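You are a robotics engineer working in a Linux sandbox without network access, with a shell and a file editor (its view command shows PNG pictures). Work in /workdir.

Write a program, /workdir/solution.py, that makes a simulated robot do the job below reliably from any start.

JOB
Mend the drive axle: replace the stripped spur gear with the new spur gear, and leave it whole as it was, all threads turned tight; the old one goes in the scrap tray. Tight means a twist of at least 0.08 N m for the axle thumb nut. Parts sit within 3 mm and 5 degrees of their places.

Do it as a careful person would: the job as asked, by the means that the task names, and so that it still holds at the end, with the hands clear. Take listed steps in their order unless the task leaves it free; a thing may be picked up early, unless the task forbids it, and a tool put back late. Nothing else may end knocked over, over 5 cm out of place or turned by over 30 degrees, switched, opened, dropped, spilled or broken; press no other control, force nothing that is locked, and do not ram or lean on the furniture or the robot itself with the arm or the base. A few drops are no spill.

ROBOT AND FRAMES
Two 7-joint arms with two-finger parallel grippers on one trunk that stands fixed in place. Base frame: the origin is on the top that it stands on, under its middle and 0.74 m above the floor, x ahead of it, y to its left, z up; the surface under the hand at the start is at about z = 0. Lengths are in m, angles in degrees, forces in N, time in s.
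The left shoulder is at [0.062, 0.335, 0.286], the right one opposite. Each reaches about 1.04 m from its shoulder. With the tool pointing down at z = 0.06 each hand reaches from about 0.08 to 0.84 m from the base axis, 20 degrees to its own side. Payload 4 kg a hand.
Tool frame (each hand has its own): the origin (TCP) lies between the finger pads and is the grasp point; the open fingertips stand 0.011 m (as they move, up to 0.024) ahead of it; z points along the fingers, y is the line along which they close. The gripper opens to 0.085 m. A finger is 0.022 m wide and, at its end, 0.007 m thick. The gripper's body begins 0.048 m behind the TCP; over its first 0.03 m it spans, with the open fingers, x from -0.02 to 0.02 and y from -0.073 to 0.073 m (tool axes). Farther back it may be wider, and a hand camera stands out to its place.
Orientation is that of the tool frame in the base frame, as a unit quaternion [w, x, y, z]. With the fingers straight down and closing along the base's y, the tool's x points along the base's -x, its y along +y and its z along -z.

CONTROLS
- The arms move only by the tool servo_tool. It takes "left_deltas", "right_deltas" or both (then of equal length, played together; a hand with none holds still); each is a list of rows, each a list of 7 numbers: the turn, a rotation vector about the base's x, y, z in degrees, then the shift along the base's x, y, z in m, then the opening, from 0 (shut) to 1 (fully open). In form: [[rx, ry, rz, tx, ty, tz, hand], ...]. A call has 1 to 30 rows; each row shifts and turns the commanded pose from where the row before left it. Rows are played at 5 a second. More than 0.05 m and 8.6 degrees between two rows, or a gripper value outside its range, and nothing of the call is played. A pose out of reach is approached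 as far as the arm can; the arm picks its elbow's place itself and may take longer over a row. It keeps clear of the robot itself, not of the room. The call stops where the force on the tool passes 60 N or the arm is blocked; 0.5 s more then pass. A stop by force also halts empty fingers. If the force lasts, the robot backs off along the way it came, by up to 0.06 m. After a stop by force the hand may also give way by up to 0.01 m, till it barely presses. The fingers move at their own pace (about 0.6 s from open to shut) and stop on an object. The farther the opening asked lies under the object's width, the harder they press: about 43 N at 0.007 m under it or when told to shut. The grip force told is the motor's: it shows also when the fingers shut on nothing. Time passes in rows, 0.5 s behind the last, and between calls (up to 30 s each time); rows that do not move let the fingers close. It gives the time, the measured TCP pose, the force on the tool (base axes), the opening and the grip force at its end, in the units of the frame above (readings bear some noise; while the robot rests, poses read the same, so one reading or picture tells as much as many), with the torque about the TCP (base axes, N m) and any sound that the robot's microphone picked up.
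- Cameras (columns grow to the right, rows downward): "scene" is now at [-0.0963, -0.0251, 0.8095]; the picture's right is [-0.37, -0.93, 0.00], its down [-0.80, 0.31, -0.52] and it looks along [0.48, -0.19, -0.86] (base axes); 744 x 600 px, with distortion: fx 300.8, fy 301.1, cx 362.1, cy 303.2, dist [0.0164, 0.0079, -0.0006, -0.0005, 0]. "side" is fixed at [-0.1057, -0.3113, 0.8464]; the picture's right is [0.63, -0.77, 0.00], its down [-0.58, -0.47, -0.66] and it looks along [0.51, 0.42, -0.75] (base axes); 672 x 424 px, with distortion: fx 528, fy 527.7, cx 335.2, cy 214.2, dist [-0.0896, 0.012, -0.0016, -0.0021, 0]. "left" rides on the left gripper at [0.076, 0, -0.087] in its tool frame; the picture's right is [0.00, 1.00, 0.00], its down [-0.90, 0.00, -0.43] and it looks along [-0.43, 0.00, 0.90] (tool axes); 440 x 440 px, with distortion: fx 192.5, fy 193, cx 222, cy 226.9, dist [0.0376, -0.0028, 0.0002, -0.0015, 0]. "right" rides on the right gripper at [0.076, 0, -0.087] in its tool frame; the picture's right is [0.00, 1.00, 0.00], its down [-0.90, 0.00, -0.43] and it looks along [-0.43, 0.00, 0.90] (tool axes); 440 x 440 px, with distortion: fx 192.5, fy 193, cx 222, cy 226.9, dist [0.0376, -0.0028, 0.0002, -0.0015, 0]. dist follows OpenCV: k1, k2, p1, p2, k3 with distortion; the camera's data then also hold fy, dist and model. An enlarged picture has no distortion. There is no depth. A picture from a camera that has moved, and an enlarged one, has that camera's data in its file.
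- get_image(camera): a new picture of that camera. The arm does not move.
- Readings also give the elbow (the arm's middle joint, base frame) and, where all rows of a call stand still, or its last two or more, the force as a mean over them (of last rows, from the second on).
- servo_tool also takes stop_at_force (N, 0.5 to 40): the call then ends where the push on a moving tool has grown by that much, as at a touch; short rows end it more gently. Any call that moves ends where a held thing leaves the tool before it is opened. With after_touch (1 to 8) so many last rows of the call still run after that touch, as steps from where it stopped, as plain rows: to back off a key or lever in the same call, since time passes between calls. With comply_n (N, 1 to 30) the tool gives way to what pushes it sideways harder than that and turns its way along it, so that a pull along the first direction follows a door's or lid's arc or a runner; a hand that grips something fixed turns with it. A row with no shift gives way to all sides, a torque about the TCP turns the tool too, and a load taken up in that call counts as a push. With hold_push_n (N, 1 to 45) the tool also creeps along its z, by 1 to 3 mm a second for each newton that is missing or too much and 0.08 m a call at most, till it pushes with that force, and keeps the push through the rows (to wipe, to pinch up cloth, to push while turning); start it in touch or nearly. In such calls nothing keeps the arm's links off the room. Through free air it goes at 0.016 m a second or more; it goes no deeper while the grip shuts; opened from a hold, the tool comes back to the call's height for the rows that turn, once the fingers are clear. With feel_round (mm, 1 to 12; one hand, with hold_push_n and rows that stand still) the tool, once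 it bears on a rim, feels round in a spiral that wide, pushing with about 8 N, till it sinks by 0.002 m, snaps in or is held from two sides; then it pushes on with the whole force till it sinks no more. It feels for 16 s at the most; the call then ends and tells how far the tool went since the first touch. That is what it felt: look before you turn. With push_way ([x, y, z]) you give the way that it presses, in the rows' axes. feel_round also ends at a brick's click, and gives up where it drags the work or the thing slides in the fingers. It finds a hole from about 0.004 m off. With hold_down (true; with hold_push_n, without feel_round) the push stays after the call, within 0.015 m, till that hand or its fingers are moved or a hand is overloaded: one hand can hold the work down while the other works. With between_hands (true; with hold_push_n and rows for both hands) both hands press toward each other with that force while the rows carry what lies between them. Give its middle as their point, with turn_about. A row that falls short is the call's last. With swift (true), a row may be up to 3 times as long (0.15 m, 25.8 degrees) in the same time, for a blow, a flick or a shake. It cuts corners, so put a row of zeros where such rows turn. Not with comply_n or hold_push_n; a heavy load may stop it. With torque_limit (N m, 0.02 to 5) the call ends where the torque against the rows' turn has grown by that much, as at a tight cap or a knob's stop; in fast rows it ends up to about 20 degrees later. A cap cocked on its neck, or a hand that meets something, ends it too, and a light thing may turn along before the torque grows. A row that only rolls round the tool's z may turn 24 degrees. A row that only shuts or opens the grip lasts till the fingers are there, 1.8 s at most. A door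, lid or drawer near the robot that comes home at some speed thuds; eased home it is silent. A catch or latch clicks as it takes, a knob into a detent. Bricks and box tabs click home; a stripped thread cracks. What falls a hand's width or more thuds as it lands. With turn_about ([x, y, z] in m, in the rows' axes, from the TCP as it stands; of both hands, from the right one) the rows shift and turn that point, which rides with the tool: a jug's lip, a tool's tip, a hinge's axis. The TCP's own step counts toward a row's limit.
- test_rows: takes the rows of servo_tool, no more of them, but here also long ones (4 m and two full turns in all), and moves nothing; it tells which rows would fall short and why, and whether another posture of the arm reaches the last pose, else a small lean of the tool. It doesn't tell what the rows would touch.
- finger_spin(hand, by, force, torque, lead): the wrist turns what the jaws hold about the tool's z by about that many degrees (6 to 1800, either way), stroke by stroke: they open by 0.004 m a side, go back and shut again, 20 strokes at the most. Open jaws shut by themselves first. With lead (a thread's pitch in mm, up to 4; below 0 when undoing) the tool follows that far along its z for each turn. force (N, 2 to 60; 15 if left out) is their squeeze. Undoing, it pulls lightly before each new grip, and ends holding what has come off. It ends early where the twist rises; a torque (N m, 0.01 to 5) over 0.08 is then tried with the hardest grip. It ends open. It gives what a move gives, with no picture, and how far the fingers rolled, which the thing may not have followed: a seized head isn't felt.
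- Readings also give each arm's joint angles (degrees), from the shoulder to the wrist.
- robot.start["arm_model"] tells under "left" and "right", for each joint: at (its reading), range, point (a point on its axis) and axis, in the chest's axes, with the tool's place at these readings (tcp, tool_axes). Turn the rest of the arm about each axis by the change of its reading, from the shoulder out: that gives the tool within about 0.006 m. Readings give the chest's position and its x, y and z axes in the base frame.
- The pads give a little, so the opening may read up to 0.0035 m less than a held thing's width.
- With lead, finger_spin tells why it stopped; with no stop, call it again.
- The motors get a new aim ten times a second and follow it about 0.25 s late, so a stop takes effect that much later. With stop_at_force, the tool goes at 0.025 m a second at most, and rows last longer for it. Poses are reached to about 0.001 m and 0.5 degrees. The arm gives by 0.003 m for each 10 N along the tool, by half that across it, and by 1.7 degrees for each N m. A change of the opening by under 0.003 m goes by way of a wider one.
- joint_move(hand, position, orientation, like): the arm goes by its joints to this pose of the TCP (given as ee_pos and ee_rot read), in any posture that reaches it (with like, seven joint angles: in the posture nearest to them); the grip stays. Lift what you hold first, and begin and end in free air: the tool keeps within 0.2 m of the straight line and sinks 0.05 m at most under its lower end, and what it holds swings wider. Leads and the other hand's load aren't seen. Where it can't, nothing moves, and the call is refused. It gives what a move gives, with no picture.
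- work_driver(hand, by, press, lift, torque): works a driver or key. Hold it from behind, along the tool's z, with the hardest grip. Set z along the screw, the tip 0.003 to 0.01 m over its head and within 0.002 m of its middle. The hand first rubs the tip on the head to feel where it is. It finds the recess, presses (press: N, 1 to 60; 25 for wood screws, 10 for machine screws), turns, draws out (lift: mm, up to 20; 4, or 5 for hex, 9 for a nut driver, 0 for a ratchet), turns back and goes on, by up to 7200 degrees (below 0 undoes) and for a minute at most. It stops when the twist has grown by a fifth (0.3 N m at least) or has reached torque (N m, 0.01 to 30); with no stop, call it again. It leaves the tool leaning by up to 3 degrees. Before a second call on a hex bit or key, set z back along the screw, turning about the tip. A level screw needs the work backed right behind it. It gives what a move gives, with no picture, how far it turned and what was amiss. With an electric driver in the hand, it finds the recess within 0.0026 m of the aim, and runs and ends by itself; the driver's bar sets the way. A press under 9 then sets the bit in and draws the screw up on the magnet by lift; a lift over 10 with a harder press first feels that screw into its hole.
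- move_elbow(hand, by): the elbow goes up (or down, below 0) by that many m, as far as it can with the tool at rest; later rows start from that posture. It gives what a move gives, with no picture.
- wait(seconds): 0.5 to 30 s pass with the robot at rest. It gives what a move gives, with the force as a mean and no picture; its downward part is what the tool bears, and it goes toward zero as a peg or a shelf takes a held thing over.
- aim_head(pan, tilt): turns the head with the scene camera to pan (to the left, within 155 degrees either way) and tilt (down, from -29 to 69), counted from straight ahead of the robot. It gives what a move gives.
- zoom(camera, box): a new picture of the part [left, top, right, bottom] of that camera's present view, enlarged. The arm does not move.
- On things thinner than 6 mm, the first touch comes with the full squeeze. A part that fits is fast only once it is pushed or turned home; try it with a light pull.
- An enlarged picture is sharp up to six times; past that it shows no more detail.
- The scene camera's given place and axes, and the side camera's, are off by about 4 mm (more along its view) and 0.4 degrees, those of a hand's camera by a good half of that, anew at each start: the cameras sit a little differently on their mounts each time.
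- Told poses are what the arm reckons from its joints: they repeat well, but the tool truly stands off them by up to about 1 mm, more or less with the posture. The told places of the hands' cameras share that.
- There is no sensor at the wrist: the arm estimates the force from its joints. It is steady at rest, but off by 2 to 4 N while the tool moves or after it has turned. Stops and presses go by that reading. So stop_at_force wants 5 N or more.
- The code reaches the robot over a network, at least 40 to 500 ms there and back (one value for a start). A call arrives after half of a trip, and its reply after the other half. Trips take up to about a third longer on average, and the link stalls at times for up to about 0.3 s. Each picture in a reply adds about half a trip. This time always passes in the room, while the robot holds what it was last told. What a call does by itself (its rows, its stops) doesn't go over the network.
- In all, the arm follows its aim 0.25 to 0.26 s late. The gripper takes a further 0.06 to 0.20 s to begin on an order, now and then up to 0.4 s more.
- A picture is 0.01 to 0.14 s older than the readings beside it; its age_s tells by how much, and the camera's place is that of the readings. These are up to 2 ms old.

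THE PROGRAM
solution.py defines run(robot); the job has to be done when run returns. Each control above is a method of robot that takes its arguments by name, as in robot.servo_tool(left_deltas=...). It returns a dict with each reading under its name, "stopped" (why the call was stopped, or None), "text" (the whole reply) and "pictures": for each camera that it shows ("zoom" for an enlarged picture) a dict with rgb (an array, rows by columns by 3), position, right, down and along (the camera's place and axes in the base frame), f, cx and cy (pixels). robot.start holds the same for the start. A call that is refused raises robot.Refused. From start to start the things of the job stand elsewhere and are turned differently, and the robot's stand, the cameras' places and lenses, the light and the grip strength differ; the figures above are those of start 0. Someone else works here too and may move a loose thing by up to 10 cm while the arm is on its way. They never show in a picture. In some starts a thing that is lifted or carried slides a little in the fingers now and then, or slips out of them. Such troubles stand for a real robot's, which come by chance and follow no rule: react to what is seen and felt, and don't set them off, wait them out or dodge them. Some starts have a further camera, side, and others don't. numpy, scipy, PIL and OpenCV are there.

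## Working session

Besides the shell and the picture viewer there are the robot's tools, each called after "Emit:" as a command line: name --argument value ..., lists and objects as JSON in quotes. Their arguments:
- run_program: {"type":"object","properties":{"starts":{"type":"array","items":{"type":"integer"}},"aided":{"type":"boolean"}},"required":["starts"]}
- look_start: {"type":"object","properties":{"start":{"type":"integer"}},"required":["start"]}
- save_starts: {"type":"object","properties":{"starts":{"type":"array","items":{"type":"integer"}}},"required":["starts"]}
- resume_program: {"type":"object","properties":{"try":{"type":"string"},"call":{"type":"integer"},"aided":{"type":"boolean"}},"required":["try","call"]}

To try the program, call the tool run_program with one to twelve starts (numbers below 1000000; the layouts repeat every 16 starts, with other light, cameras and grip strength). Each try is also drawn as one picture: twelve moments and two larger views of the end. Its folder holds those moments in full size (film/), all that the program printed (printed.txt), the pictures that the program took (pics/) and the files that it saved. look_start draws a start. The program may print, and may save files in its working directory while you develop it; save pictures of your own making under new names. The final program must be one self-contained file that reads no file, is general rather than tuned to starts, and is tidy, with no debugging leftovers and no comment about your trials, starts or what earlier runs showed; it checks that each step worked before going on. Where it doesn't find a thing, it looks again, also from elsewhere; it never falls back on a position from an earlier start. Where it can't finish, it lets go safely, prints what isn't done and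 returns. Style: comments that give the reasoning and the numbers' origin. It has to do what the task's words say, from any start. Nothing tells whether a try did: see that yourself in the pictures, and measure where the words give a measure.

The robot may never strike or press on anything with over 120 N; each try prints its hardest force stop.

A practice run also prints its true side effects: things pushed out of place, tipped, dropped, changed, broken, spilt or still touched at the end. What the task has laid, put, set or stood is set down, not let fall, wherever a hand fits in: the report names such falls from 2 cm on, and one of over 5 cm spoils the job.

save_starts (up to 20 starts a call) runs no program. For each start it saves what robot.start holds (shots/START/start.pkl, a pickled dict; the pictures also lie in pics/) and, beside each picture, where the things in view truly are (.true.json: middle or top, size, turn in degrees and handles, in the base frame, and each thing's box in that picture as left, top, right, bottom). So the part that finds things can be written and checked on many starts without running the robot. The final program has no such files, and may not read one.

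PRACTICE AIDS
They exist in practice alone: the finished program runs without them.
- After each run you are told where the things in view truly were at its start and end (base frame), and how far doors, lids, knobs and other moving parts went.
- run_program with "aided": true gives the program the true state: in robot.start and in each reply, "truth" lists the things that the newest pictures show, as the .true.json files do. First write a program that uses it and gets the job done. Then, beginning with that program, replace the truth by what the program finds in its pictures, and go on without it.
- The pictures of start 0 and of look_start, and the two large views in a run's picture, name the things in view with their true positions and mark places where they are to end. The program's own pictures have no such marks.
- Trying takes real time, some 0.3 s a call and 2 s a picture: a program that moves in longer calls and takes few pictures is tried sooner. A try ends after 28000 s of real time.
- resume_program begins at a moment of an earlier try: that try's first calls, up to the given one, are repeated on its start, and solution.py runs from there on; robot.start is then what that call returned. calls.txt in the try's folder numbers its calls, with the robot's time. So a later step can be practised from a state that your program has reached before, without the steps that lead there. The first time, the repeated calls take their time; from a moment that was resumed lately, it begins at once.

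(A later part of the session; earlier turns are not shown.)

Emit:
run_program --starts '[501494,658994,407445,296108,161277,211198,924655,725505,22739,370756,543208,502249]'

```text
start 501494: the program ran to its end; ended at 1139 s after 457 calls; force stops 0; side effects: none; picture: runs/027_start501494/film.png
truly, at the start (base frame, m): new spur gear middle [0.228, -0.254, 0.005], turned 69.0 degrees; foam wheel middle [0.175, 0.005, 0.089], turned -45.0 degrees; thrust cone middle [0.175, 0.005, 0.109], turned -45.0 degrees; axle thumb nut middle [0.175, 0.005, 0.122], turned -45.0 degrees; stripped spur gear middle [0.175, 0.005, 0.055], turned -45.0 degrees; scrap top [0.072, 0.136, 0.004], turned -42.0 degrees; drive axle leaflet middle [0.364, 0.165, 0.133], turned -47.0 degrees; blue pit towel middle [0.585, -0.386, 0.021], its own corners [[0.533, -0.385, 0.001], [0.574, -0.498, 0.002], [0.695, -0.284, 0.001], [0.517, -0.302, 0.001]], 26% lying open
truly, at the end (base frame, m): new spur gear middle [0.175, 0.005, 0.055], turned 91.0 degrees; foam wheel middle [0.175, 0.006, 0.089], turned -45.0 degrees; thrust cone middle [0.175, 0.005, 0.109], turned -43.0 degrees; axle thumb nut middle [0.175, 0.005, 0.122], turned -160.0 degrees; stripped spur gear middle [0.073, 0.138, 0.009], turned 0.0 degrees; scrap top [0.072, 0.136, 0.004], turned -42.0 degrees; scrap tray middle [0.072, 0.136, 0.013], turned -42.0 degrees; upper wishbone middle [-0.082, 0.266, 0.004], turned -49.0 degrees; lower wishbone middle [-0.164, 0.226, 0.023], turned -42.0 degrees; cross brace middle [-0.041, 0.341, 0.004], turned -40.0 degrees; right steering block middle [-0.147, 0.328, 0.009], turned -50.0 degrees; riser block middle [-0.225, 0.284, 0.004],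 turned -41.0 degrees; drive axle leaflet middle [0.364, 0.165, 0.133], turned -47.0 degrees; bumper plate middle [-0.029, 0.402, 0.004], turned -48.0 degrees; kingpin spring middle [-0.101, 0.387, 0.006], turned -45.0 degrees; thumb nut middle [-0.274, 0.313, 0.006], turned -45.0 degrees
The axle is mended and the stripped gear lies in the scrap tray.

start 658994: the program ran to its end; ended at 992 s after 448 calls; force stops 0; side effects: none; picture: runs/027_start658994/film.png
truly, at the start (base frame, m): new spur gear middle [0.282, -0.051, 0.005], turned -91.0 degrees; foam wheel middle [0.277, -0.12, 0.089], turned -90.0 degrees; thrust cone middle [0.277, -0.12, 0.109], turned -90.0 degrees; axle thumb nut middle [0.277, -0.12, 0.122], turned -90.0 degrees; stripped spur gear middle [0.277, -0.12, 0.055], turned -90.0 degrees; scrap top [0.28, -0.235, 0.004], turned -19.0 degrees; drive axle leaflet middle [0.508, 0.003, 0.133], turned -85.0 degrees; blue pit towel middle [0.291, -0.687, 0.021], its own corners [[0.255, -0.649, 0.001], [0.205, -0.758, 0.002], [0.441, -0.692, 0.001], [0.302, -0.578, 0.001]], 26% lying open; scrap tray middle [0.28, -0.235, 0.013], turned -19.0 degrees
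truly, at the end (base frame, m): new spur gear middle [0.277, -0.12, 0.055], turned -89.0 degrees; foam wheel middle [0.278, -0.121, 0.089], turned -91.0 degrees; thrust cone middle [0.277, -0.12, 0.109], turned -93.0 degrees; axle thumb nut middle [0.277, -0.12, 0.122], turned -125.0 degrees; stripped spur gear middle [0.281, -0.235, 0.009], turned -140.0 degrees; scrap top [0.28, -0.236, 0.004], turned -19.0 degrees; scrap tray middle [0.28, -0.236, 0.013], turned -19.0 degrees; drive axle leaflet middle [0.508, 0.003, 0.133], turned -85.0 degrees
The axle is mended and the stripped gear lies in the scrap tray.

start 407445: the program ran to its end; ended at 1010 s after 433 calls; force stops 0; side effects: none; picture: runs/027_start407445/film.png
truly, at the start (base frame, m): new spur gear middle [0.436, -0.196, 0.005], turned 55.0 degrees; foam wheel middle [0.377, -0.12, 0.089], turned -90.0 degrees; thrust cone middle [0.377, -0.12, 0.109], turned -90.0 degrees; axle thumb nut middle [0.377, -0.12, 0.122], turned -90.0 degrees; stripped spur gear middle [0.377, -0.12, 0.055], turned -90.0 degrees; scrap top [0.397, 0.045, 0.004], turned -87.0 degrees; scrap tray middle [0.397, 0.045, 0.013], turned -87.0 degrees; drive axle leaflet middle [0.601, -0.053, 0.133], turned -95.0 degrees; upper wishbone middle [0.38, 0.246, 0.004], turned -94.0 degrees
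truly, at the end (base frame, m): new spur gear middle [0.377, -0.12, 0.055], turned 136.0 degrees; foam wheel middle [0.377, -0.121, 0.089], turned -88.0 degrees; thrust cone middle [0.377, -0.12, 0.109], turned -88.0 degrees; axle thumb nut middle [0.377, -0.12, 0.122], turned 155.0 degrees; stripped spur gear middle [0.398, 0.045, 0.009], turned -73.0 degrees; scrap top [0.397, 0.045, 0.004], turned -87.0 degrees; scrap tray middle [0.397, 0.045, 0.013], turned -87.0 degrees; upper wishbone middle [0.38, 0.246, 0.004], turned -94.0 degrees; lower wishbone middle [0.294, 0.276, 0.023], turned -87.0 degrees; cross brace middle [0.462, 0.27, 0.004], turned -85.0 degrees; drive axle leaflet middle [0.601, -0.053, 0.133], turned -95.0 degrees; right steering block middle [0.378, 0.336, 0.009], turned -95.0 degrees; riser block middle [0.292, 0.36, 0.004], turned -86.0 degrees; bumper plate middle [0.514, 0.305, 0.004], turned -93.0 degrees; kingpin spring middle [0.452, 0.345, 0.006], turned -90.0 degrees; thumb nut middle [0.277, 0.415, 0.006], turned -90.0 degrees
The axle is mended and the stripped gear lies in the scrap tray.

start 296108: the program ran to its end; ended at 1374 s after 583 calls; force stops 0; side effects: none; picture: runs/027_start296108/film.png
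truly, at the start (base frame, m): new spur gear middle [0.304, -0.244, 0.005], turned 160.0 degrees; foam wheel middle [0.277, -0.12, 0.089], turned -90.0 degrees; thrust cone middle [0.277, -0.12, 0.109], turned -90.0 degrees; axle thumb nut middle [0.277, -0.12, 0.122], turned -90.0 degrees; stripped spur gear middle [0.277, -0.12, 0.055], turned -90.0 degrees; scrap top [0.183, -0.185, 0.004], turned -164.0 degrees; drive axle leaflet middle [0.538, -0.105, 0.133], turned -93.0 degrees; blue pit towel middle [0.291, -0.687, 0.021], its own corners [[0.255, -0.649, 0.001], [0.205, -0.758, 0.002], [0.441, -0.692, 0.001], [0.302, -0.578, 0.001]], 26% lying open
truly, at the end (base frame, m): new spur gear middle [0.277, -0.12, 0.055], turned 48.0 degrees; foam wheel middle [0.278, -0.119, 0.089], turned -90.0 degrees; thrust cone middle [0.277, -0.12, 0.109], turned -91.0 degrees; axle thumb nut middle [0.277, -0.12, 0.122], turned -125.0 degrees; stripped spur gear middle [0.181, -0.185, 0.009], turned 2.0 degrees; scrap top [0.183, -0.185, 0.004], turned -164.0 degrees; scrap tray middle [0.183, -0.185, 0.013], turned -164.0 degrees; drive axle leaflet middle [0.538, -0.105, 0.133], turned -93.0 degrees
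The axle is mended and the stripped gear lies in the scrap tray.

start 161277: the program ran to its end; ended at 983 s after 453 calls; force stops 0; side effects: none; picture: runs/027_start161277/film.png
truly, at the start (base frame, m): new spur gear middle [0.25, -0.065, 0.005], turned -175.0 degrees; foam wheel middle [0.377, -0.07, 0.089], turned -90.0 degrees; thrust cone middle [0.377, -0.07, 0.109], turned -90.0 degrees; axle thumb nut middle [0.377, -0.07, 0.122], turned -90.0 degrees; stripped spur gear middle [0.377, -0.07, 0.055], turned -90.0 degrees; scrap top [0.397, 0.095, 0.004], turned -87.0 degrees; drive axle leaflet middle [0.619, -0.162, 0.133], turned -97.0 degrees; scrap tray middle [0.397, 0.095, 0.013], turned -87.0 degrees; upper wishbone middle [0.38, 0.296, 0.004], turned -94.0 degrees; lower wishbone middle [0.294, 0.326, 0.023], turned -87.0 degrees; cross brace middle [0.462, 0.32, 0.004], turned -85.0 degrees
truly, at the end (base frame, m): new spur gear middle [0.377, -0.07, 0.055], turned -180.0 degrees; foam wheel middle [0.377, -0.07, 0.089], turned -89.0 degrees; thrust cone middle [0.377, -0.07, 0.109], turned -89.0 degrees; axle thumb nut middle [0.377, -0.07, 0.122], turned -112.0 degrees; stripped spur gear middle [0.395, 0.098, 0.009], turned -13.0 degrees; scrap top [0.397, 0.095, 0.004], turned -87.0 degrees; scrap tray middle [0.397, 0.095, 0.013], turned -87.0 degrees; upper wishbone middle [0.38, 0.296, 0.004], turned -94.0 degrees; lower wishbone middle [0.294, 0.326, 0.023], turned -87.0 degrees; cross brace middle [0.462, 0.32, 0.004], turned -85.0 degrees; right steering block middle [0.378, 0.386, 0.009], turned -95.0 degrees; riser block middle [0.292, 0.41, 0.004], turned -86.0 degrees; kingpin spring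 middle [0.452, 0.395, 0.006], turned -90.0 degrees; bumper plate middle [0.514, 0.355, 0.004], turned -93.0 degrees; thumb nut middle [0.277, 0.465, 0.006], turned -90.0 degrees
The axle is mended and the stripped gear lies in the scrap tray.

start 211198: the program ran to its end; ended at 1112 s after 433 calls; force stops 0; side effects: none; picture: runs/027_start211198/film.png
truly, at the start (base frame, m): new spur gear middle [0.317, -0.078, 0.005], turned -38.0 degrees; foam wheel middle [0.175, 0.005, 0.089], turned -45.0 degrees; thrust cone middle [0.175, 0.005, 0.109], turned -45.0 degrees; axle thumb nut middle [0.175, 0.005, 0.122], turned -45.0 degrees; stripped spur gear middle [0.175, 0.005, 0.055], turned -45.0 degrees; scrap top [0.124, -0.085, 0.004], turned 37.0 degrees; drive axle leaflet middle [0.34, 0.172, 0.133], turned -44.0 degrees
truly, at the end (base frame, m): new spur gear middle [0.175, 0.005, 0.055], turned -44.0 degrees; foam wheel middle [0.175, 0.004, 0.089], turned -44.0 degrees; thrust cone middle [0.174, 0.005, 0.109], turned -44.0 degrees; axle thumb nut middle [0.175, 0.005, 0.122], turned -161.0 degrees; stripped spur gear middle [0.124, -0.082, 0.009], turned -115.0 degrees; scrap top [0.124, -0.085, 0.004], turned 37.0 degrees; scrap tray middle [0.124, -0.085, 0.013], turned 37.0 degrees; drive axle leaflet middle [0.34, 0.172, 0.133], turned -44.0 degrees; upper wishbone middle [-0.082, 0.266, 0.004], turned -49.0 degrees
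The axle is mended and the stripped gear lies in the scrap tray.

start 924655: the program ran to its end; ended at 1089 s after 492 calls; force stops 0; side effects: none; picture: runs/027_start924655/film.png
truly, at the start (base frame, m): new spur gear middle [0.198, -0.213, 0.005], turned -38.0 degrees; foam wheel middle [0.277, -0.07, 0.089], turned -90.0 degrees; thrust cone middle [0.277, -0.07, 0.109], turned -90.0 degrees; axle thumb nut middle [0.277, -0.07, 0.122], turned -90.0 degrees; stripped spur gear middle [0.277, -0.07, 0.055], turned -90.0 degrees; scrap top [0.297, 0.095, 0.004], turned -87.0 degrees; drive axle leaflet middle [0.491, -0.08, 0.133], turned -88.0 degrees; scrap tray middle [0.297, 0.095, 0.013], turned -87.0 degrees; cross brace middle [0.362, 0.32, 0.004], turned -85.0 degrees; upper wishbone middle [0.28, 0.296, 0.004], turned -94.0 degrees
truly, at the end (base frame, m): new spur gear middle [0.277, -0.07, 0.055], turned -45.0 degrees; foam wheel middle [0.278, -0.07, 0.089], turned -90.0 degrees; thrust cone middle [0.277, -0.07, 0.109], turned -90.0 degrees; axle thumb nut middle [0.277, -0.07, 0.122], turned 137.0 degrees; stripped spur gear middle [0.295, 0.098, 0.009], turned 47.0 degrees; scrap top [0.297, 0.095, 0.004], turned -87.0 degrees; scrap tray middle [0.297, 0.095, 0.013], turned -87.0 degrees; upper wishbone middle [0.28, 0.296, 0.004], turned -94.0 degrees; lower wishbone middle [0.193, 0.326, 0.023], turned -87.0 degrees; cross brace middle [0.362, 0.32, 0.004], turned -85.0 degrees; right steering block middle [0.278, 0.386, 0.009], turned -95.0 degrees; kingpin spring middle [0.352, 0.395, 0.006], turned -90.0 degrees; bumper plate middle [0.414, 0.355, 0.004], turned -93.0 degrees; riser block middle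 [0.192, 0.41, 0.004], turned -86.0 degrees; drive axle leaflet middle [0.491, -0.08, 0.133], turned -88.0 degrees; thumb nut middle [0.177, 0.465, 0.006], turned -90.0 degrees
The axle is mended and the stripped gear lies in the scrap tray.

start 725505: the program ran to its end; ended at 1140 s after 433 calls; force stops 0; side effects: none; picture: runs/027_start725505/film.png
truly, at the start (base frame, m): new spur gear middle [0.275, -0.211, 0.005], turned 56.0 degrees; foam wheel middle [0.277, -0.07, 0.089], turned -90.0 degrees; thrust cone middle [0.277, -0.07, 0.109], turned -90.0 degrees; axle thumb nut middle [0.277, -0.07, 0.122], turned -90.0 degrees; stripped spur gear middle [0.277, -0.07, 0.055], turned -90.0 degrees; scrap top [0.297, 0.095, 0.004], turned -87.0 degrees; drive axle leaflet middle [0.512, -0.142, 0.133], turned -86.0 degrees; scrap tray middle [0.297, 0.095, 0.013], turned -87.0 degrees
truly, at the end (base frame, m): new spur gear middle [0.277, -0.07, 0.055], turned 45.0 degrees; foam wheel middle [0.278, -0.071, 0.089], turned -90.0 degrees; thrust cone middle [0.277, -0.07, 0.109], turned -90.0 degrees; axle thumb nut middle [0.277, -0.07, 0.122], turned -122.0 degrees; stripped spur gear middle [0.296, 0.094, 0.009], turned 46.0 degrees; scrap top [0.297, 0.095, 0.004], turned -87.0 degrees; scrap tray middle [0.297, 0.095, 0.013], turned -87.0 degrees; upper wishbone middle [0.28, 0.296, 0.004], turned -94.0 degrees; lower wishbone middle [0.193, 0.326, 0.023], turned -87.0 degrees; cross brace middle [0.362, 0.32, 0.004], turned -85.0 degrees; right steering block middle [0.278, 0.386, 0.009], turned -95.0 degrees; bumper plate middle [0.414, 0.355, 0.004], turned -93.0 degrees; kingpin spring middle [0.352, 0.395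, 0.006], turned -90.0 degrees; riser block middle [0.192, 0.41, 0.004], turned -86.0 degrees; thumb nut middle [0.177, 0.465, 0.006], turned -90.0 degrees; drive axle leaflet middle [0.512, -0.142, 0.133], turned -86.0 degrees
The axle is mended and the stripped gear lies in the scrap tray.

start 22739: the program ran to its end; ended at 489 s after 162 calls; force stops 0; side effects: none; picture: runs/027_start22739/film.png
truly, at the start (base frame, m): new spur gear middle [0.35, -0.268, 0.005], turned 35.0 degrees; foam wheel middle [0.327, -0.07, 0.089], turned -90.0 degrees; thrust cone middle [0.327, -0.07, 0.109], turned -90.0 degrees; axle thumb nut middle [0.327, -0.07, 0.122], turned -90.0 degrees; stripped spur gear middle [0.327, -0.07, 0.055], turned -90.0 degrees; scrap top [0.347, 0.095, 0.004], turned -87.0 degrees; drive axle leaflet middle [0.561, 0.039, 0.133], turned -85.0 degrees; scrap tray middle [0.347, 0.095, 0.013], turned -87.0 degrees; blue pit towel middle [0.34, -0.637, 0.021], its own corners [[0.305, -0.599, 0.001], [0.255, -0.708, 0.002], [0.491, -0.642, 0.001], [0.352, -0.528, 0.001]], 26% lying open
truly, at the end (base frame, m): new spur gear middle [0.35, -0.268, 0.005], turned 35.0 degrees; foam wheel middle [0.327, -0.07, 0.089], turned -90.0 degrees; thrust cone middle [0.557, -0.405, 0.006], turned -77.0 degrees; axle thumb nut middle [0.209, -0.09, 0.006], turned 138.0 degrees; stripped spur gear middle [0.327, -0.07, 0.055], turned -90.0 degrees; scrap top [0.347, 0.095, 0.004], turned -87.0 degrees; blue pit towel middle [0.34, -0.637, 0.021], its own corners [[0.305, -0.599, 0.001], [0.255, -0.708, 0.002], [0.491, -0.642, 0.001], [0.352, -0.528, 0.001]], 26% lying open
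Trying again: the arm did not get there (stopped in row 5 (left hand): the held thing left the tool; the commanded pose is now the measured one).
Trying again: the place is out of reach.
Trying again: the place is out of reach.
Trying again: the place is out of reach.
Trying again: the place is out of reach.
Stopped: the place is out of reach. Not done: take off the thrust cone; take off the foam wheel; take off the drive hub; lay the stripped gear in the scrap tray; put on the new gear; put on the drive hub; put on the foam wheel; put on the thrust cone; put on the thumb nut; see that the stripped gear is still in the tray.

start 370756: the program ran to its end; ended at 976 s after 445 calls; force stops 0; side effects: none; picture: runs/027_start370756/film.png
truly, at the start (base frame, m): new spur gear middle [0.46, -0.146, 0.005], turned -131.0 degrees; foam wheel middle [0.377, -0.12, 0.089], turned -90.0 degrees; thrust cone middle [0.377, -0.12, 0.109], turned -90.0 degrees; axle thumb nut middle [0.377, -0.12, 0.122], turned -90.0 degrees; stripped spur gear middle [0.377, -0.12, 0.055], turned -90.0 degrees; scrap top [0.397, 0.045, 0.004], turned -87.0 degrees; drive axle leaflet middle [0.624, -0.034, 0.133], turned -86.0 degrees; scrap tray middle [0.397, 0.045, 0.013], turned -87.0 degrees; upper wishbone middle [0.38, 0.246, 0.004], turned -94.0 degrees; cross brace middle [0.462, 0.27, 0.004], turned -85.0 degrees
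truly, at the end (base frame, m): new spur gear middle [0.377, -0.12, 0.055], turned -135.0 degrees; foam wheel middle [0.377, -0.12, 0.089], turned -90.0 degrees; thrust cone middle [0.377, -0.12, 0.109], turned -89.0 degrees; axle thumb nut middle [0.377, -0.12, 0.122], turned 155.0 degrees; stripped spur gear middle [0.4, 0.046, 0.009], turned -60.0 degrees; scrap top [0.397, 0.045, 0.004], turned -87.0 degrees; scrap tray middle [0.397, 0.045, 0.013], turned -87.0 degrees; upper wishbone middle [0.38, 0.246, 0.004], turned -94.0 degrees; lower wishbone middle [0.293, 0.276, 0.023], turned -87.0 degrees; cross brace middle [0.462, 0.27, 0.004], turned -85.0 degrees; drive axle leaflet middle [0.624, -0.034, 0.133], turned -86.0 degrees; right steering block middle [0.378, 0.336, 0.009], turned -95.0 degrees; riser block middle [0.292, 0.36, 0.004], turned -86.0 degrees; kingpin spring middle [0.452, 0.345, 0.006], turned -90.0 degrees; bumper plate middle [0.514, 0.305, 0.004], turned -93.0 degrees; thumb nut middle [0.277, 0.415, 0.006], turned -90.0 degrees
The axle is mended and the stripped gear lies in the scrap tray.

start 543208: the program ran to its end; ended at 1049 s after 488 calls; force stops 0; side effects: none; picture: runs/027_start543208/film.png
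truly, at the start (base frame, m): new spur gear middle [0.384, -0.107, 0.005], turned 16.0 degrees; foam wheel middle [0.277, -0.07, 0.089], turned -90.0 degrees; thrust cone middle [0.277, -0.07, 0.109], turned -90.0 degrees; axle thumb nut middle [0.277, -0.07, 0.122], turned -90.0 degrees; stripped spur gear middle [0.277, -0.07, 0.055], turned -90.0 degrees; scrap top [0.297, 0.095, 0.004], turned -87.0 degrees; drive axle leaflet middle [0.532, -0.098, 0.133], turned -91.0 degrees; scrap tray middle [0.297, 0.095, 0.013], turned -87.0 degrees; upper wishbone middle [0.28, 0.296, 0.004], turned -94.0 degrees; cross brace middle [0.362, 0.32, 0.004], turned -85.0 degrees; bumper plate middle [0.414, 0.355, 0.004], turned -93.0 degrees
truly, at the end (base frame, m): new spur gear middle [0.277, -0.07, 0.055], turned 90.0 degrees; foam wheel middle [0.278, -0.071, 0.089], turned -151.0 degrees; thrust cone middle [0.277, -0.07, 0.109], turned -91.0 degrees; axle thumb nut middle [0.277, -0.07, 0.122], turned -121.0 degrees; stripped spur gear middle [0.297, 0.098, 0.009], turned -73.0 degrees; scrap top [0.297, 0.095, 0.004], turned -87.0 degrees; scrap tray middle [0.297, 0.095, 0.013], turned -87.0 degrees; upper wishbone middle [0.28, 0.296, 0.004], turned -94.0 degrees; lower wishbone middle [0.193, 0.326, 0.023], turned -87.0 degrees; cross brace middle [0.362, 0.32, 0.004], turned -85.0 degrees; right steering block middle [0.278, 0.386, 0.009], turned -95.0 degrees; kingpin spring middle [0.352, 0.395, 0.006], turned -90.0 degrees; riser block middle [0.192, 0.41, 0.004], turned -86.0 degrees; bumper plate middle [0.414, 0.355, 0.004], turned -93.0 degrees; drive axle leaflet middle [0.532, -0.098, 0.133], turned -91.0 degrees; thumb nut middle [0.177, 0.465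, 0.006], turned -90.0 degrees
Trying again: the arm did not get there (stopped in row 1 (left hand): the held thing left the tool; the commanded pose is now the measured one).
The axle is mended and the stripped gear lies in the scrap tray.

start 502249: the program ran to its end; ended at 1088 s after 425 calls; force stops 0; side effects: none; picture: runs/027_start502249/film.png
truly, at the start (base frame, m): new spur gear middle [0.191, -0.159, 0.005], turned 93.0 degrees; foam wheel middle [0.277, -0.07, 0.089], turned -90.0 degrees; thrust cone middle [0.277, -0.07, 0.109], turned -90.0 degrees; axle thumb nut middle [0.277, -0.07, 0.122], turned -90.0 degrees; stripped spur gear middle [0.277, -0.07, 0.055], turned -90.0 degrees; scrap top [0.297, 0.095, 0.004], turned -87.0 degrees; drive axle leaflet middle [0.517, -0.06, 0.133], turned -95.0 degrees; scrap tray middle [0.297, 0.095, 0.013], turned -87.0 degrees; cross brace middle [0.362, 0.32, 0.004], turned -85.0 degrees; upper wishbone middle [0.28, 0.296, 0.004], turned -94.0 degrees
truly, at the end (base frame, m): new spur gear middle [0.277, -0.07, 0.055], turned 90.0 degrees; foam wheel middle [0.276, -0.07, 0.089], turned -90.0 degrees; thrust cone middle [0.277, -0.07, 0.109], turned -90.0 degrees; axle thumb nut middle [0.277, -0.07, 0.122], turned -125.0 degrees; stripped spur gear middle [0.297, 0.094, 0.009], turned -74.0 degrees; scrap top [0.297, 0.095, 0.004], turned -87.0 degrees; scrap tray middle [0.297, 0.095, 0.013], turned -87.0 degrees; upper wishbone middle [0.28, 0.296, 0.004], turned -94.0 degrees; lower wishbone middle [0.194, 0.326, 0.023], turned -87.0 degrees; cross brace middle [0.362, 0.32, 0.004], turned -85.0 degrees; right steering block middle [0.278, 0.386, 0.009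], turned -95.0 degrees; riser block middle [0.192, 0.41, 0.004], turned -86.0 degrees; kingpin spring middle [0.352, 0.395, 0.006], turned -90.0 degrees; bumper plate middle [0.414, 0.355, 0.004], turned -93.0 degrees; drive axle leaflet middle [0.517, -0.06, 0.133], turned -95.0 degrees; thumb nut middle [0.177, 0.465, 0.006], turned -90.0 degrees
The axle is mended and the stripped gear lies in the scrap tray.
```

```bash
cd /workdir && cmp solution.py dev/final_b.py && echo same && ls && ls -d */027* 027* 2>/dev/null; find . -maxdepth 3 -type d -name '*22739*'
```

```text
same
dev
pics
runs
shots
solution.py
src
start0
runs/027_start161277
runs/027_start211198
runs/027_start22739
runs/027_start296108
runs/027_start370756
runs/027_start407445
runs/027_start501494
runs/027_start502249
runs/027_start543208
runs/027_start658994
runs/027_start725505
runs/027_start924655
./runs/027_start22739
```

```bash
cd /workdir && wc -l src/*.py && cat src/00_head.py src/10_shapes.py
```

```text
   99 src/00_head.py
  107 src/10_shapes.py
  243 src/20_view.py
  225 src/30_arm.py
  143 src/40_bench.py
  733 src/50_job.py
 1550 total
"""Mend the drive axle: swap the stripped spur gear for the new one.

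The axle stands upright in a clamp.  Its leaflet gives the order from below: spur gear,
drive hub, foam wheel, thrust cone, thumb nut.  One arm takes the parts off, stands them
on free bench, lays the old gear in the scrap tray and builds the axle up again.

All parts are bodies of revolution, so one tool finds them everywhere: the edges that a
part would show in some pose are matched with the edges in enlarged pictures.  Only the
sizes of things are known beforehand; where they stand comes from the pictures.

Each step ends with a check, by sight or by touch, and can be begun again from whatever
state a mishap has left: a part that slipped out or was moved is looked for and fetched.

Lengths are in metres and angles in degrees, but the parts' drawings are in millimetres.
"""
import math
from collections import namedtuple
from functools import cache

import cv2
import numpy as np
from scipy import ndimage
from scipy.optimize import least_squares
from scipy.spatial.transform import Rotation

MM = 0.001
X, Y, Z = np.eye(3)
ZERO = np.zeros(3)
UPRIGHT = np.eye(3)


class Trouble(Exception):
    """A step did not work; the state of the job must be looked at anew."""


class OutOfReach(Trouble):
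    """No way of holding the hand gets it there."""


class Pose(namedtuple("Pose", "axes origin")):
    """A frame: its axes, as the columns of a matrix, and its origin."""

    def place(self, points):
        return points @ self.axes.T + self.origin

    def then(self, other):
        return Pose(self.axes @ other.axes, self.place(other.origin))

    def inverse(self):
        return Pose(self.axes.T, -self.origin @ self.axes)

    def shifted(self, by):
        return Pose(self.axes, self.origin + by)

    def at_height(self, z):
        return Pose(self.axes, at(self.origin, z))


def turn(axis, degrees=1.0):
    """The matrix of a turn about a unit axis, or of a rotation vector given alone."""
    return Rotation.from_rotvec(np.asarray(axis, float) * degrees, degrees=True).as_matrix()


def rotvec(matrix):
    return Rotation.from_matrix(matrix).as_rotvec(degrees=True)


def heading(vector):
    return math.degrees(math.atan2(vector[1], vector[0]))


def wrap(angle, period=360.0):
    return (angle + period / 2) % period - period / 2


def at(point, z):
    return np.array([point[0], point[1], z], float)


def apart(a, b):
    """Distance as seen from above."""
    return math.hypot(a[0] - b[0], a[1] - b[1])


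def swing(a, b):
    """The angle between two poses."""
    return np.linalg.norm(rotvec(a.axes @ b.axes.T))


def tilt_of(axes):
    """The angle of a frame's z from straight up."""
    return math.degrees(math.acos(np.clip(axes[2, 2], -1, 1)))


def fingertip(opening):
    """How far the fingertips stand ahead of the TCP (gauged against the bench top)."""
    return float(np.interp(opening, [0.017, 0.027, 0.048, 0.060, 0.085],
                           [0.0244, 0.0241, 0.0220, 0.0194, 0.0113]))


# ---------------------------------------------------------------- the parts' shapes

class Shape:
    """A body of revolution about z, with its foot at z = 0.

    outlines: closed (radius, height) polygons of its cross-section;
    rings: (radius, height, weight) of the circles that show as edges;
    spots: (count, pitch radius, radius, height) of a circle of holes or dots.
    """
    CELL = 0.1 * MM

    def __init__(self, outlines, rings, spots=()):
        self.outlines, self.rings, self.spots = outlines, list(rings), list(spots)
        corners = np.concatenate(outlines) * MM
        self.radius, self.height = corners.max(axis=0)
        self.hull = np.array([r * turn(Z, angle)[0] + z * Z for r, z in corners for angle in range(0, 360, 15)])
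        self.period = 360.0 / spots[0][0] if spots else None
        self.solid, self.circles = self.cross_section(), self.circle_points()
        # Outlines run up their outer side, so the rising stretches are the outer walls.
        self.walls = [np.array([*a, *b]) * MM for outline in outlines
                      for a, b in zip(outline, outline[1:]) if b[1] - a[1] > 3]

    def cross_section(self):
        """The material on a grid of height by radius, pared by 0.2 mm so that no edge hides itself."""
        solid = np.zeros((int(self.height / self.CELL) + 3, int(self.radius / self.CELL) + 3), np.uint8)
        for outline in self.outlines:
            cv2.fillPoly(solid, [np.round(np.array(outline) * MM / self.CELL).astype(np.int32)], 1)
        solid[0] = 0
        return cv2.erode(solid, np.ones((5, 5), np.uint8))

    def circle_points(self):
        """Points along the rings and spots, 1 to 2 mm apart, with their tangents and weights."""
        circles = [(0.0, 0.0, r, z, weight, int(16 + 2.5 * r)) for r, z, weight in self.rings]
        for count, pitch, r, z in self.spots:
            circles += [(pitch * math.cos(a), pitch * math.sin(a), r, z, 1.0, 14)
                        for a in np.arange(count) * 2 * math.pi / count]
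        points, tangents, weights = [], [], []
        for x, y, r, z, weight, count in circles:
            a = np.arange(count) * 2 * math.pi / count
            points.append(np.stack([x + r * np.cos(a), y + r * np.sin(a), z + 0 * a], 1) * MM)
            tangents.append(np.stack([-np.sin(a), np.cos(a), 0 * a], 1))
            weights.append(np.full(count, weight))
        return [np.concatenate(v) for v in (points, tangents, weights)]

    def edges(self, eye):
        """Points, tangents and weights of the edges that an eye at this place sees."""
        points, tangents, weights = ([v] for v in self.circles)
        # Seen from the side, the rings fall onto a few lines, which must not count many times over.
        above = abs(eye[2] - self.height / 2) / np.linalg.norm(eye)
        weights[0] = weights[0] * np.clip(2 * above, 0.25, 1)
        # Each wall adds the two lines along which the sight grazes it.
        for r0, z0, r1, z1 in self.walls:
            slope = (r1 - r0) / (z1 - z0)
            grazing = (r0 + slope * (eye[2] - z0)) / max(math.hypot(eye[0], eye[1]), 1e-6)
            if abs(grazing) >= 1:
                continue
            z = np.linspace(z0, z1, int(5 + (z1 - z0) / (2 * MM)))[1:-1]
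            r = r0 + slope * (z - z0)
            for side in (-1, 1):
                a = math.atan2(eye[1], eye[0]) + side * math.acos(grazing)
                points.append(np.stack([r * math.cos(a), r * math.sin(a), z], 1))
                tangents.append(np.tile([slope * math.cos(a), slope * math.sin(a), 1.0], (len(z), 1)))
                weights.append(np.ones(len(z)))
        points, tangents, weights = (np.concatenate(v) for v in (points, tangents, weights))
        # A point is hidden if its ray to the eye passes through material.
        rays = eye - points
        rays /= np.linalg.norm(rays, axis=1, keepdims=True)
        steps = np.geomspace(0.5 * MM, self.height + 2 * self.radius, 50)
        probes = points[:, None] + rays[:, None] * steps[:, None]
        rows = np.clip(probes[..., 2] / self.CELL, 0, len(self.solid) - 1).astype(int)
        columns = np.minimum(np.hypot(probes[..., 0], probes[..., 1]) / self.CELL, self.solid.shape[1] - 1)
        seen = ~self.solid[rows, columns.astype(int)].any(axis=1)
        return points[seen], tangents[seen], weights[seen]


def stacked(shown, hiding=()):
    """One shape from (shape, height) pairs on one axis; those hiding show no rings."""
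    outlines = [[(r, z + lift / MM) for r, z in outline]
                for shape, lift in [*shown, *hiding] for outline in shape.outlines]
    rings = [(r, z + lift / MM, weight) for shape, lift in shown for r, z, weight in shape.rings]
    spots = [(*spot[:3], spot[3] + lift / MM) for shape, lift in shown for spot in shape.spots]
    whole = Shape(outlines, rings, spots)
    whole.walls = [wall + [0, lift, 0, lift] for shape, lift in shown for wall in shape.walls]
    return whole


# The drawings are measured from rectified close-ups; sharp edges weigh more than rounded ones.
NUT_SHAPE = Shape([[(6.9, 0), (6.9, 2.5), (8.8, 2.5), (8.8, 11), (2.95, 11), (2.95, 0)]],
                  [(8.8, 11, 1), (2.9, 11, 2), (8.8, 2.5, 1), (6.8, 0.1, 1.5), (2.95, 0, 1.5)])
CONE_SHAPE = Shape([[(8, 0), (8, 8.8), (5.55, 13.8), (3.5, 13.8), (3.5, 0)]],
                   [(5.53, 13.8, 1.5), (3.52, 13.4, 1.5), (8.03, 0.1, 1), (3.5, 0, 1.5)])
WHEEL_SHAPE = Shape([[(25.9, 0), (25.9, 33.9), (16.5, 33.9), (16.5, 29.9), (5.9, 29.9), (5.9, 0)]],
                    [(18.05, 33.9, 1.5), (16.5, 33.9, 0.7), (5.9, 29.8, 1.5), (25.5, 33.1, 0.3),
                     (25.95, 1.6, 0.5), (18.05, 0, 1.5), (5.9, 0, 1.5)], [(6, 12.8, 2.3, 29.9)])
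HUB_SHAPE = Shape([[(14, 0), (14, 2.4), (13.5, 3), (9, 3), (9, 11.4), (8.5, 12), (5.5, 12), (5.5, 18.3),
                    (5, 19), (4, 19), (3.5, 18.5), (3.5, 0)]],
                  [(13.9, 0.1, 1), (14, 2.4, 1), (13.5, 3.1, 0.4), (9, 3.1, 0.4), (9, 11.4, 0.8), (8.5, 11.9, 0.4),
                   (5.5, 12.3, 0.4), (5.5, 18.3, 1), (5, 19, 0.5), (3.5, 18.5, 2), (3.5, 0, 1.5)])
GEAR_SHAPE = Shape([[(23.5, 0), (23.5, 9.6), (3.6, 9.6), (3.6, 0)]],
                   [(3.6, 9.6, 1.5), (3.6, 0, 1.5)], [(8, 18, 2.1, 9.6), (8, 18, 2.1, 0)])
# From afar the teeth blur into a plain rim.
FAR_GEAR_SHAPE = Shape(GEAR_SHAPE.outlines, GEAR_SHAPE.rings + [(23.5, 10, 1), (23.5, 0, 1)], GEAR_SHAPE.spots)
SHAFT_SHAPE = Shape([[(3.17, 50), (3.17, 111), (2.4, 112), (2.4, 124.5), (1.7, 126), (0, 126), (0, 50)]],
                    [(1.7, 126, 1), (2.4, 112, 1)])
# What shows of the whole axle from above, with the parts at their heights over the bench.
AXLE_SHAPE = stacked([(WHEEL_SHAPE, 0.072), (NUT_SHAPE, 0.1162)], [(CONE_SHAPE, 0.102)])
```

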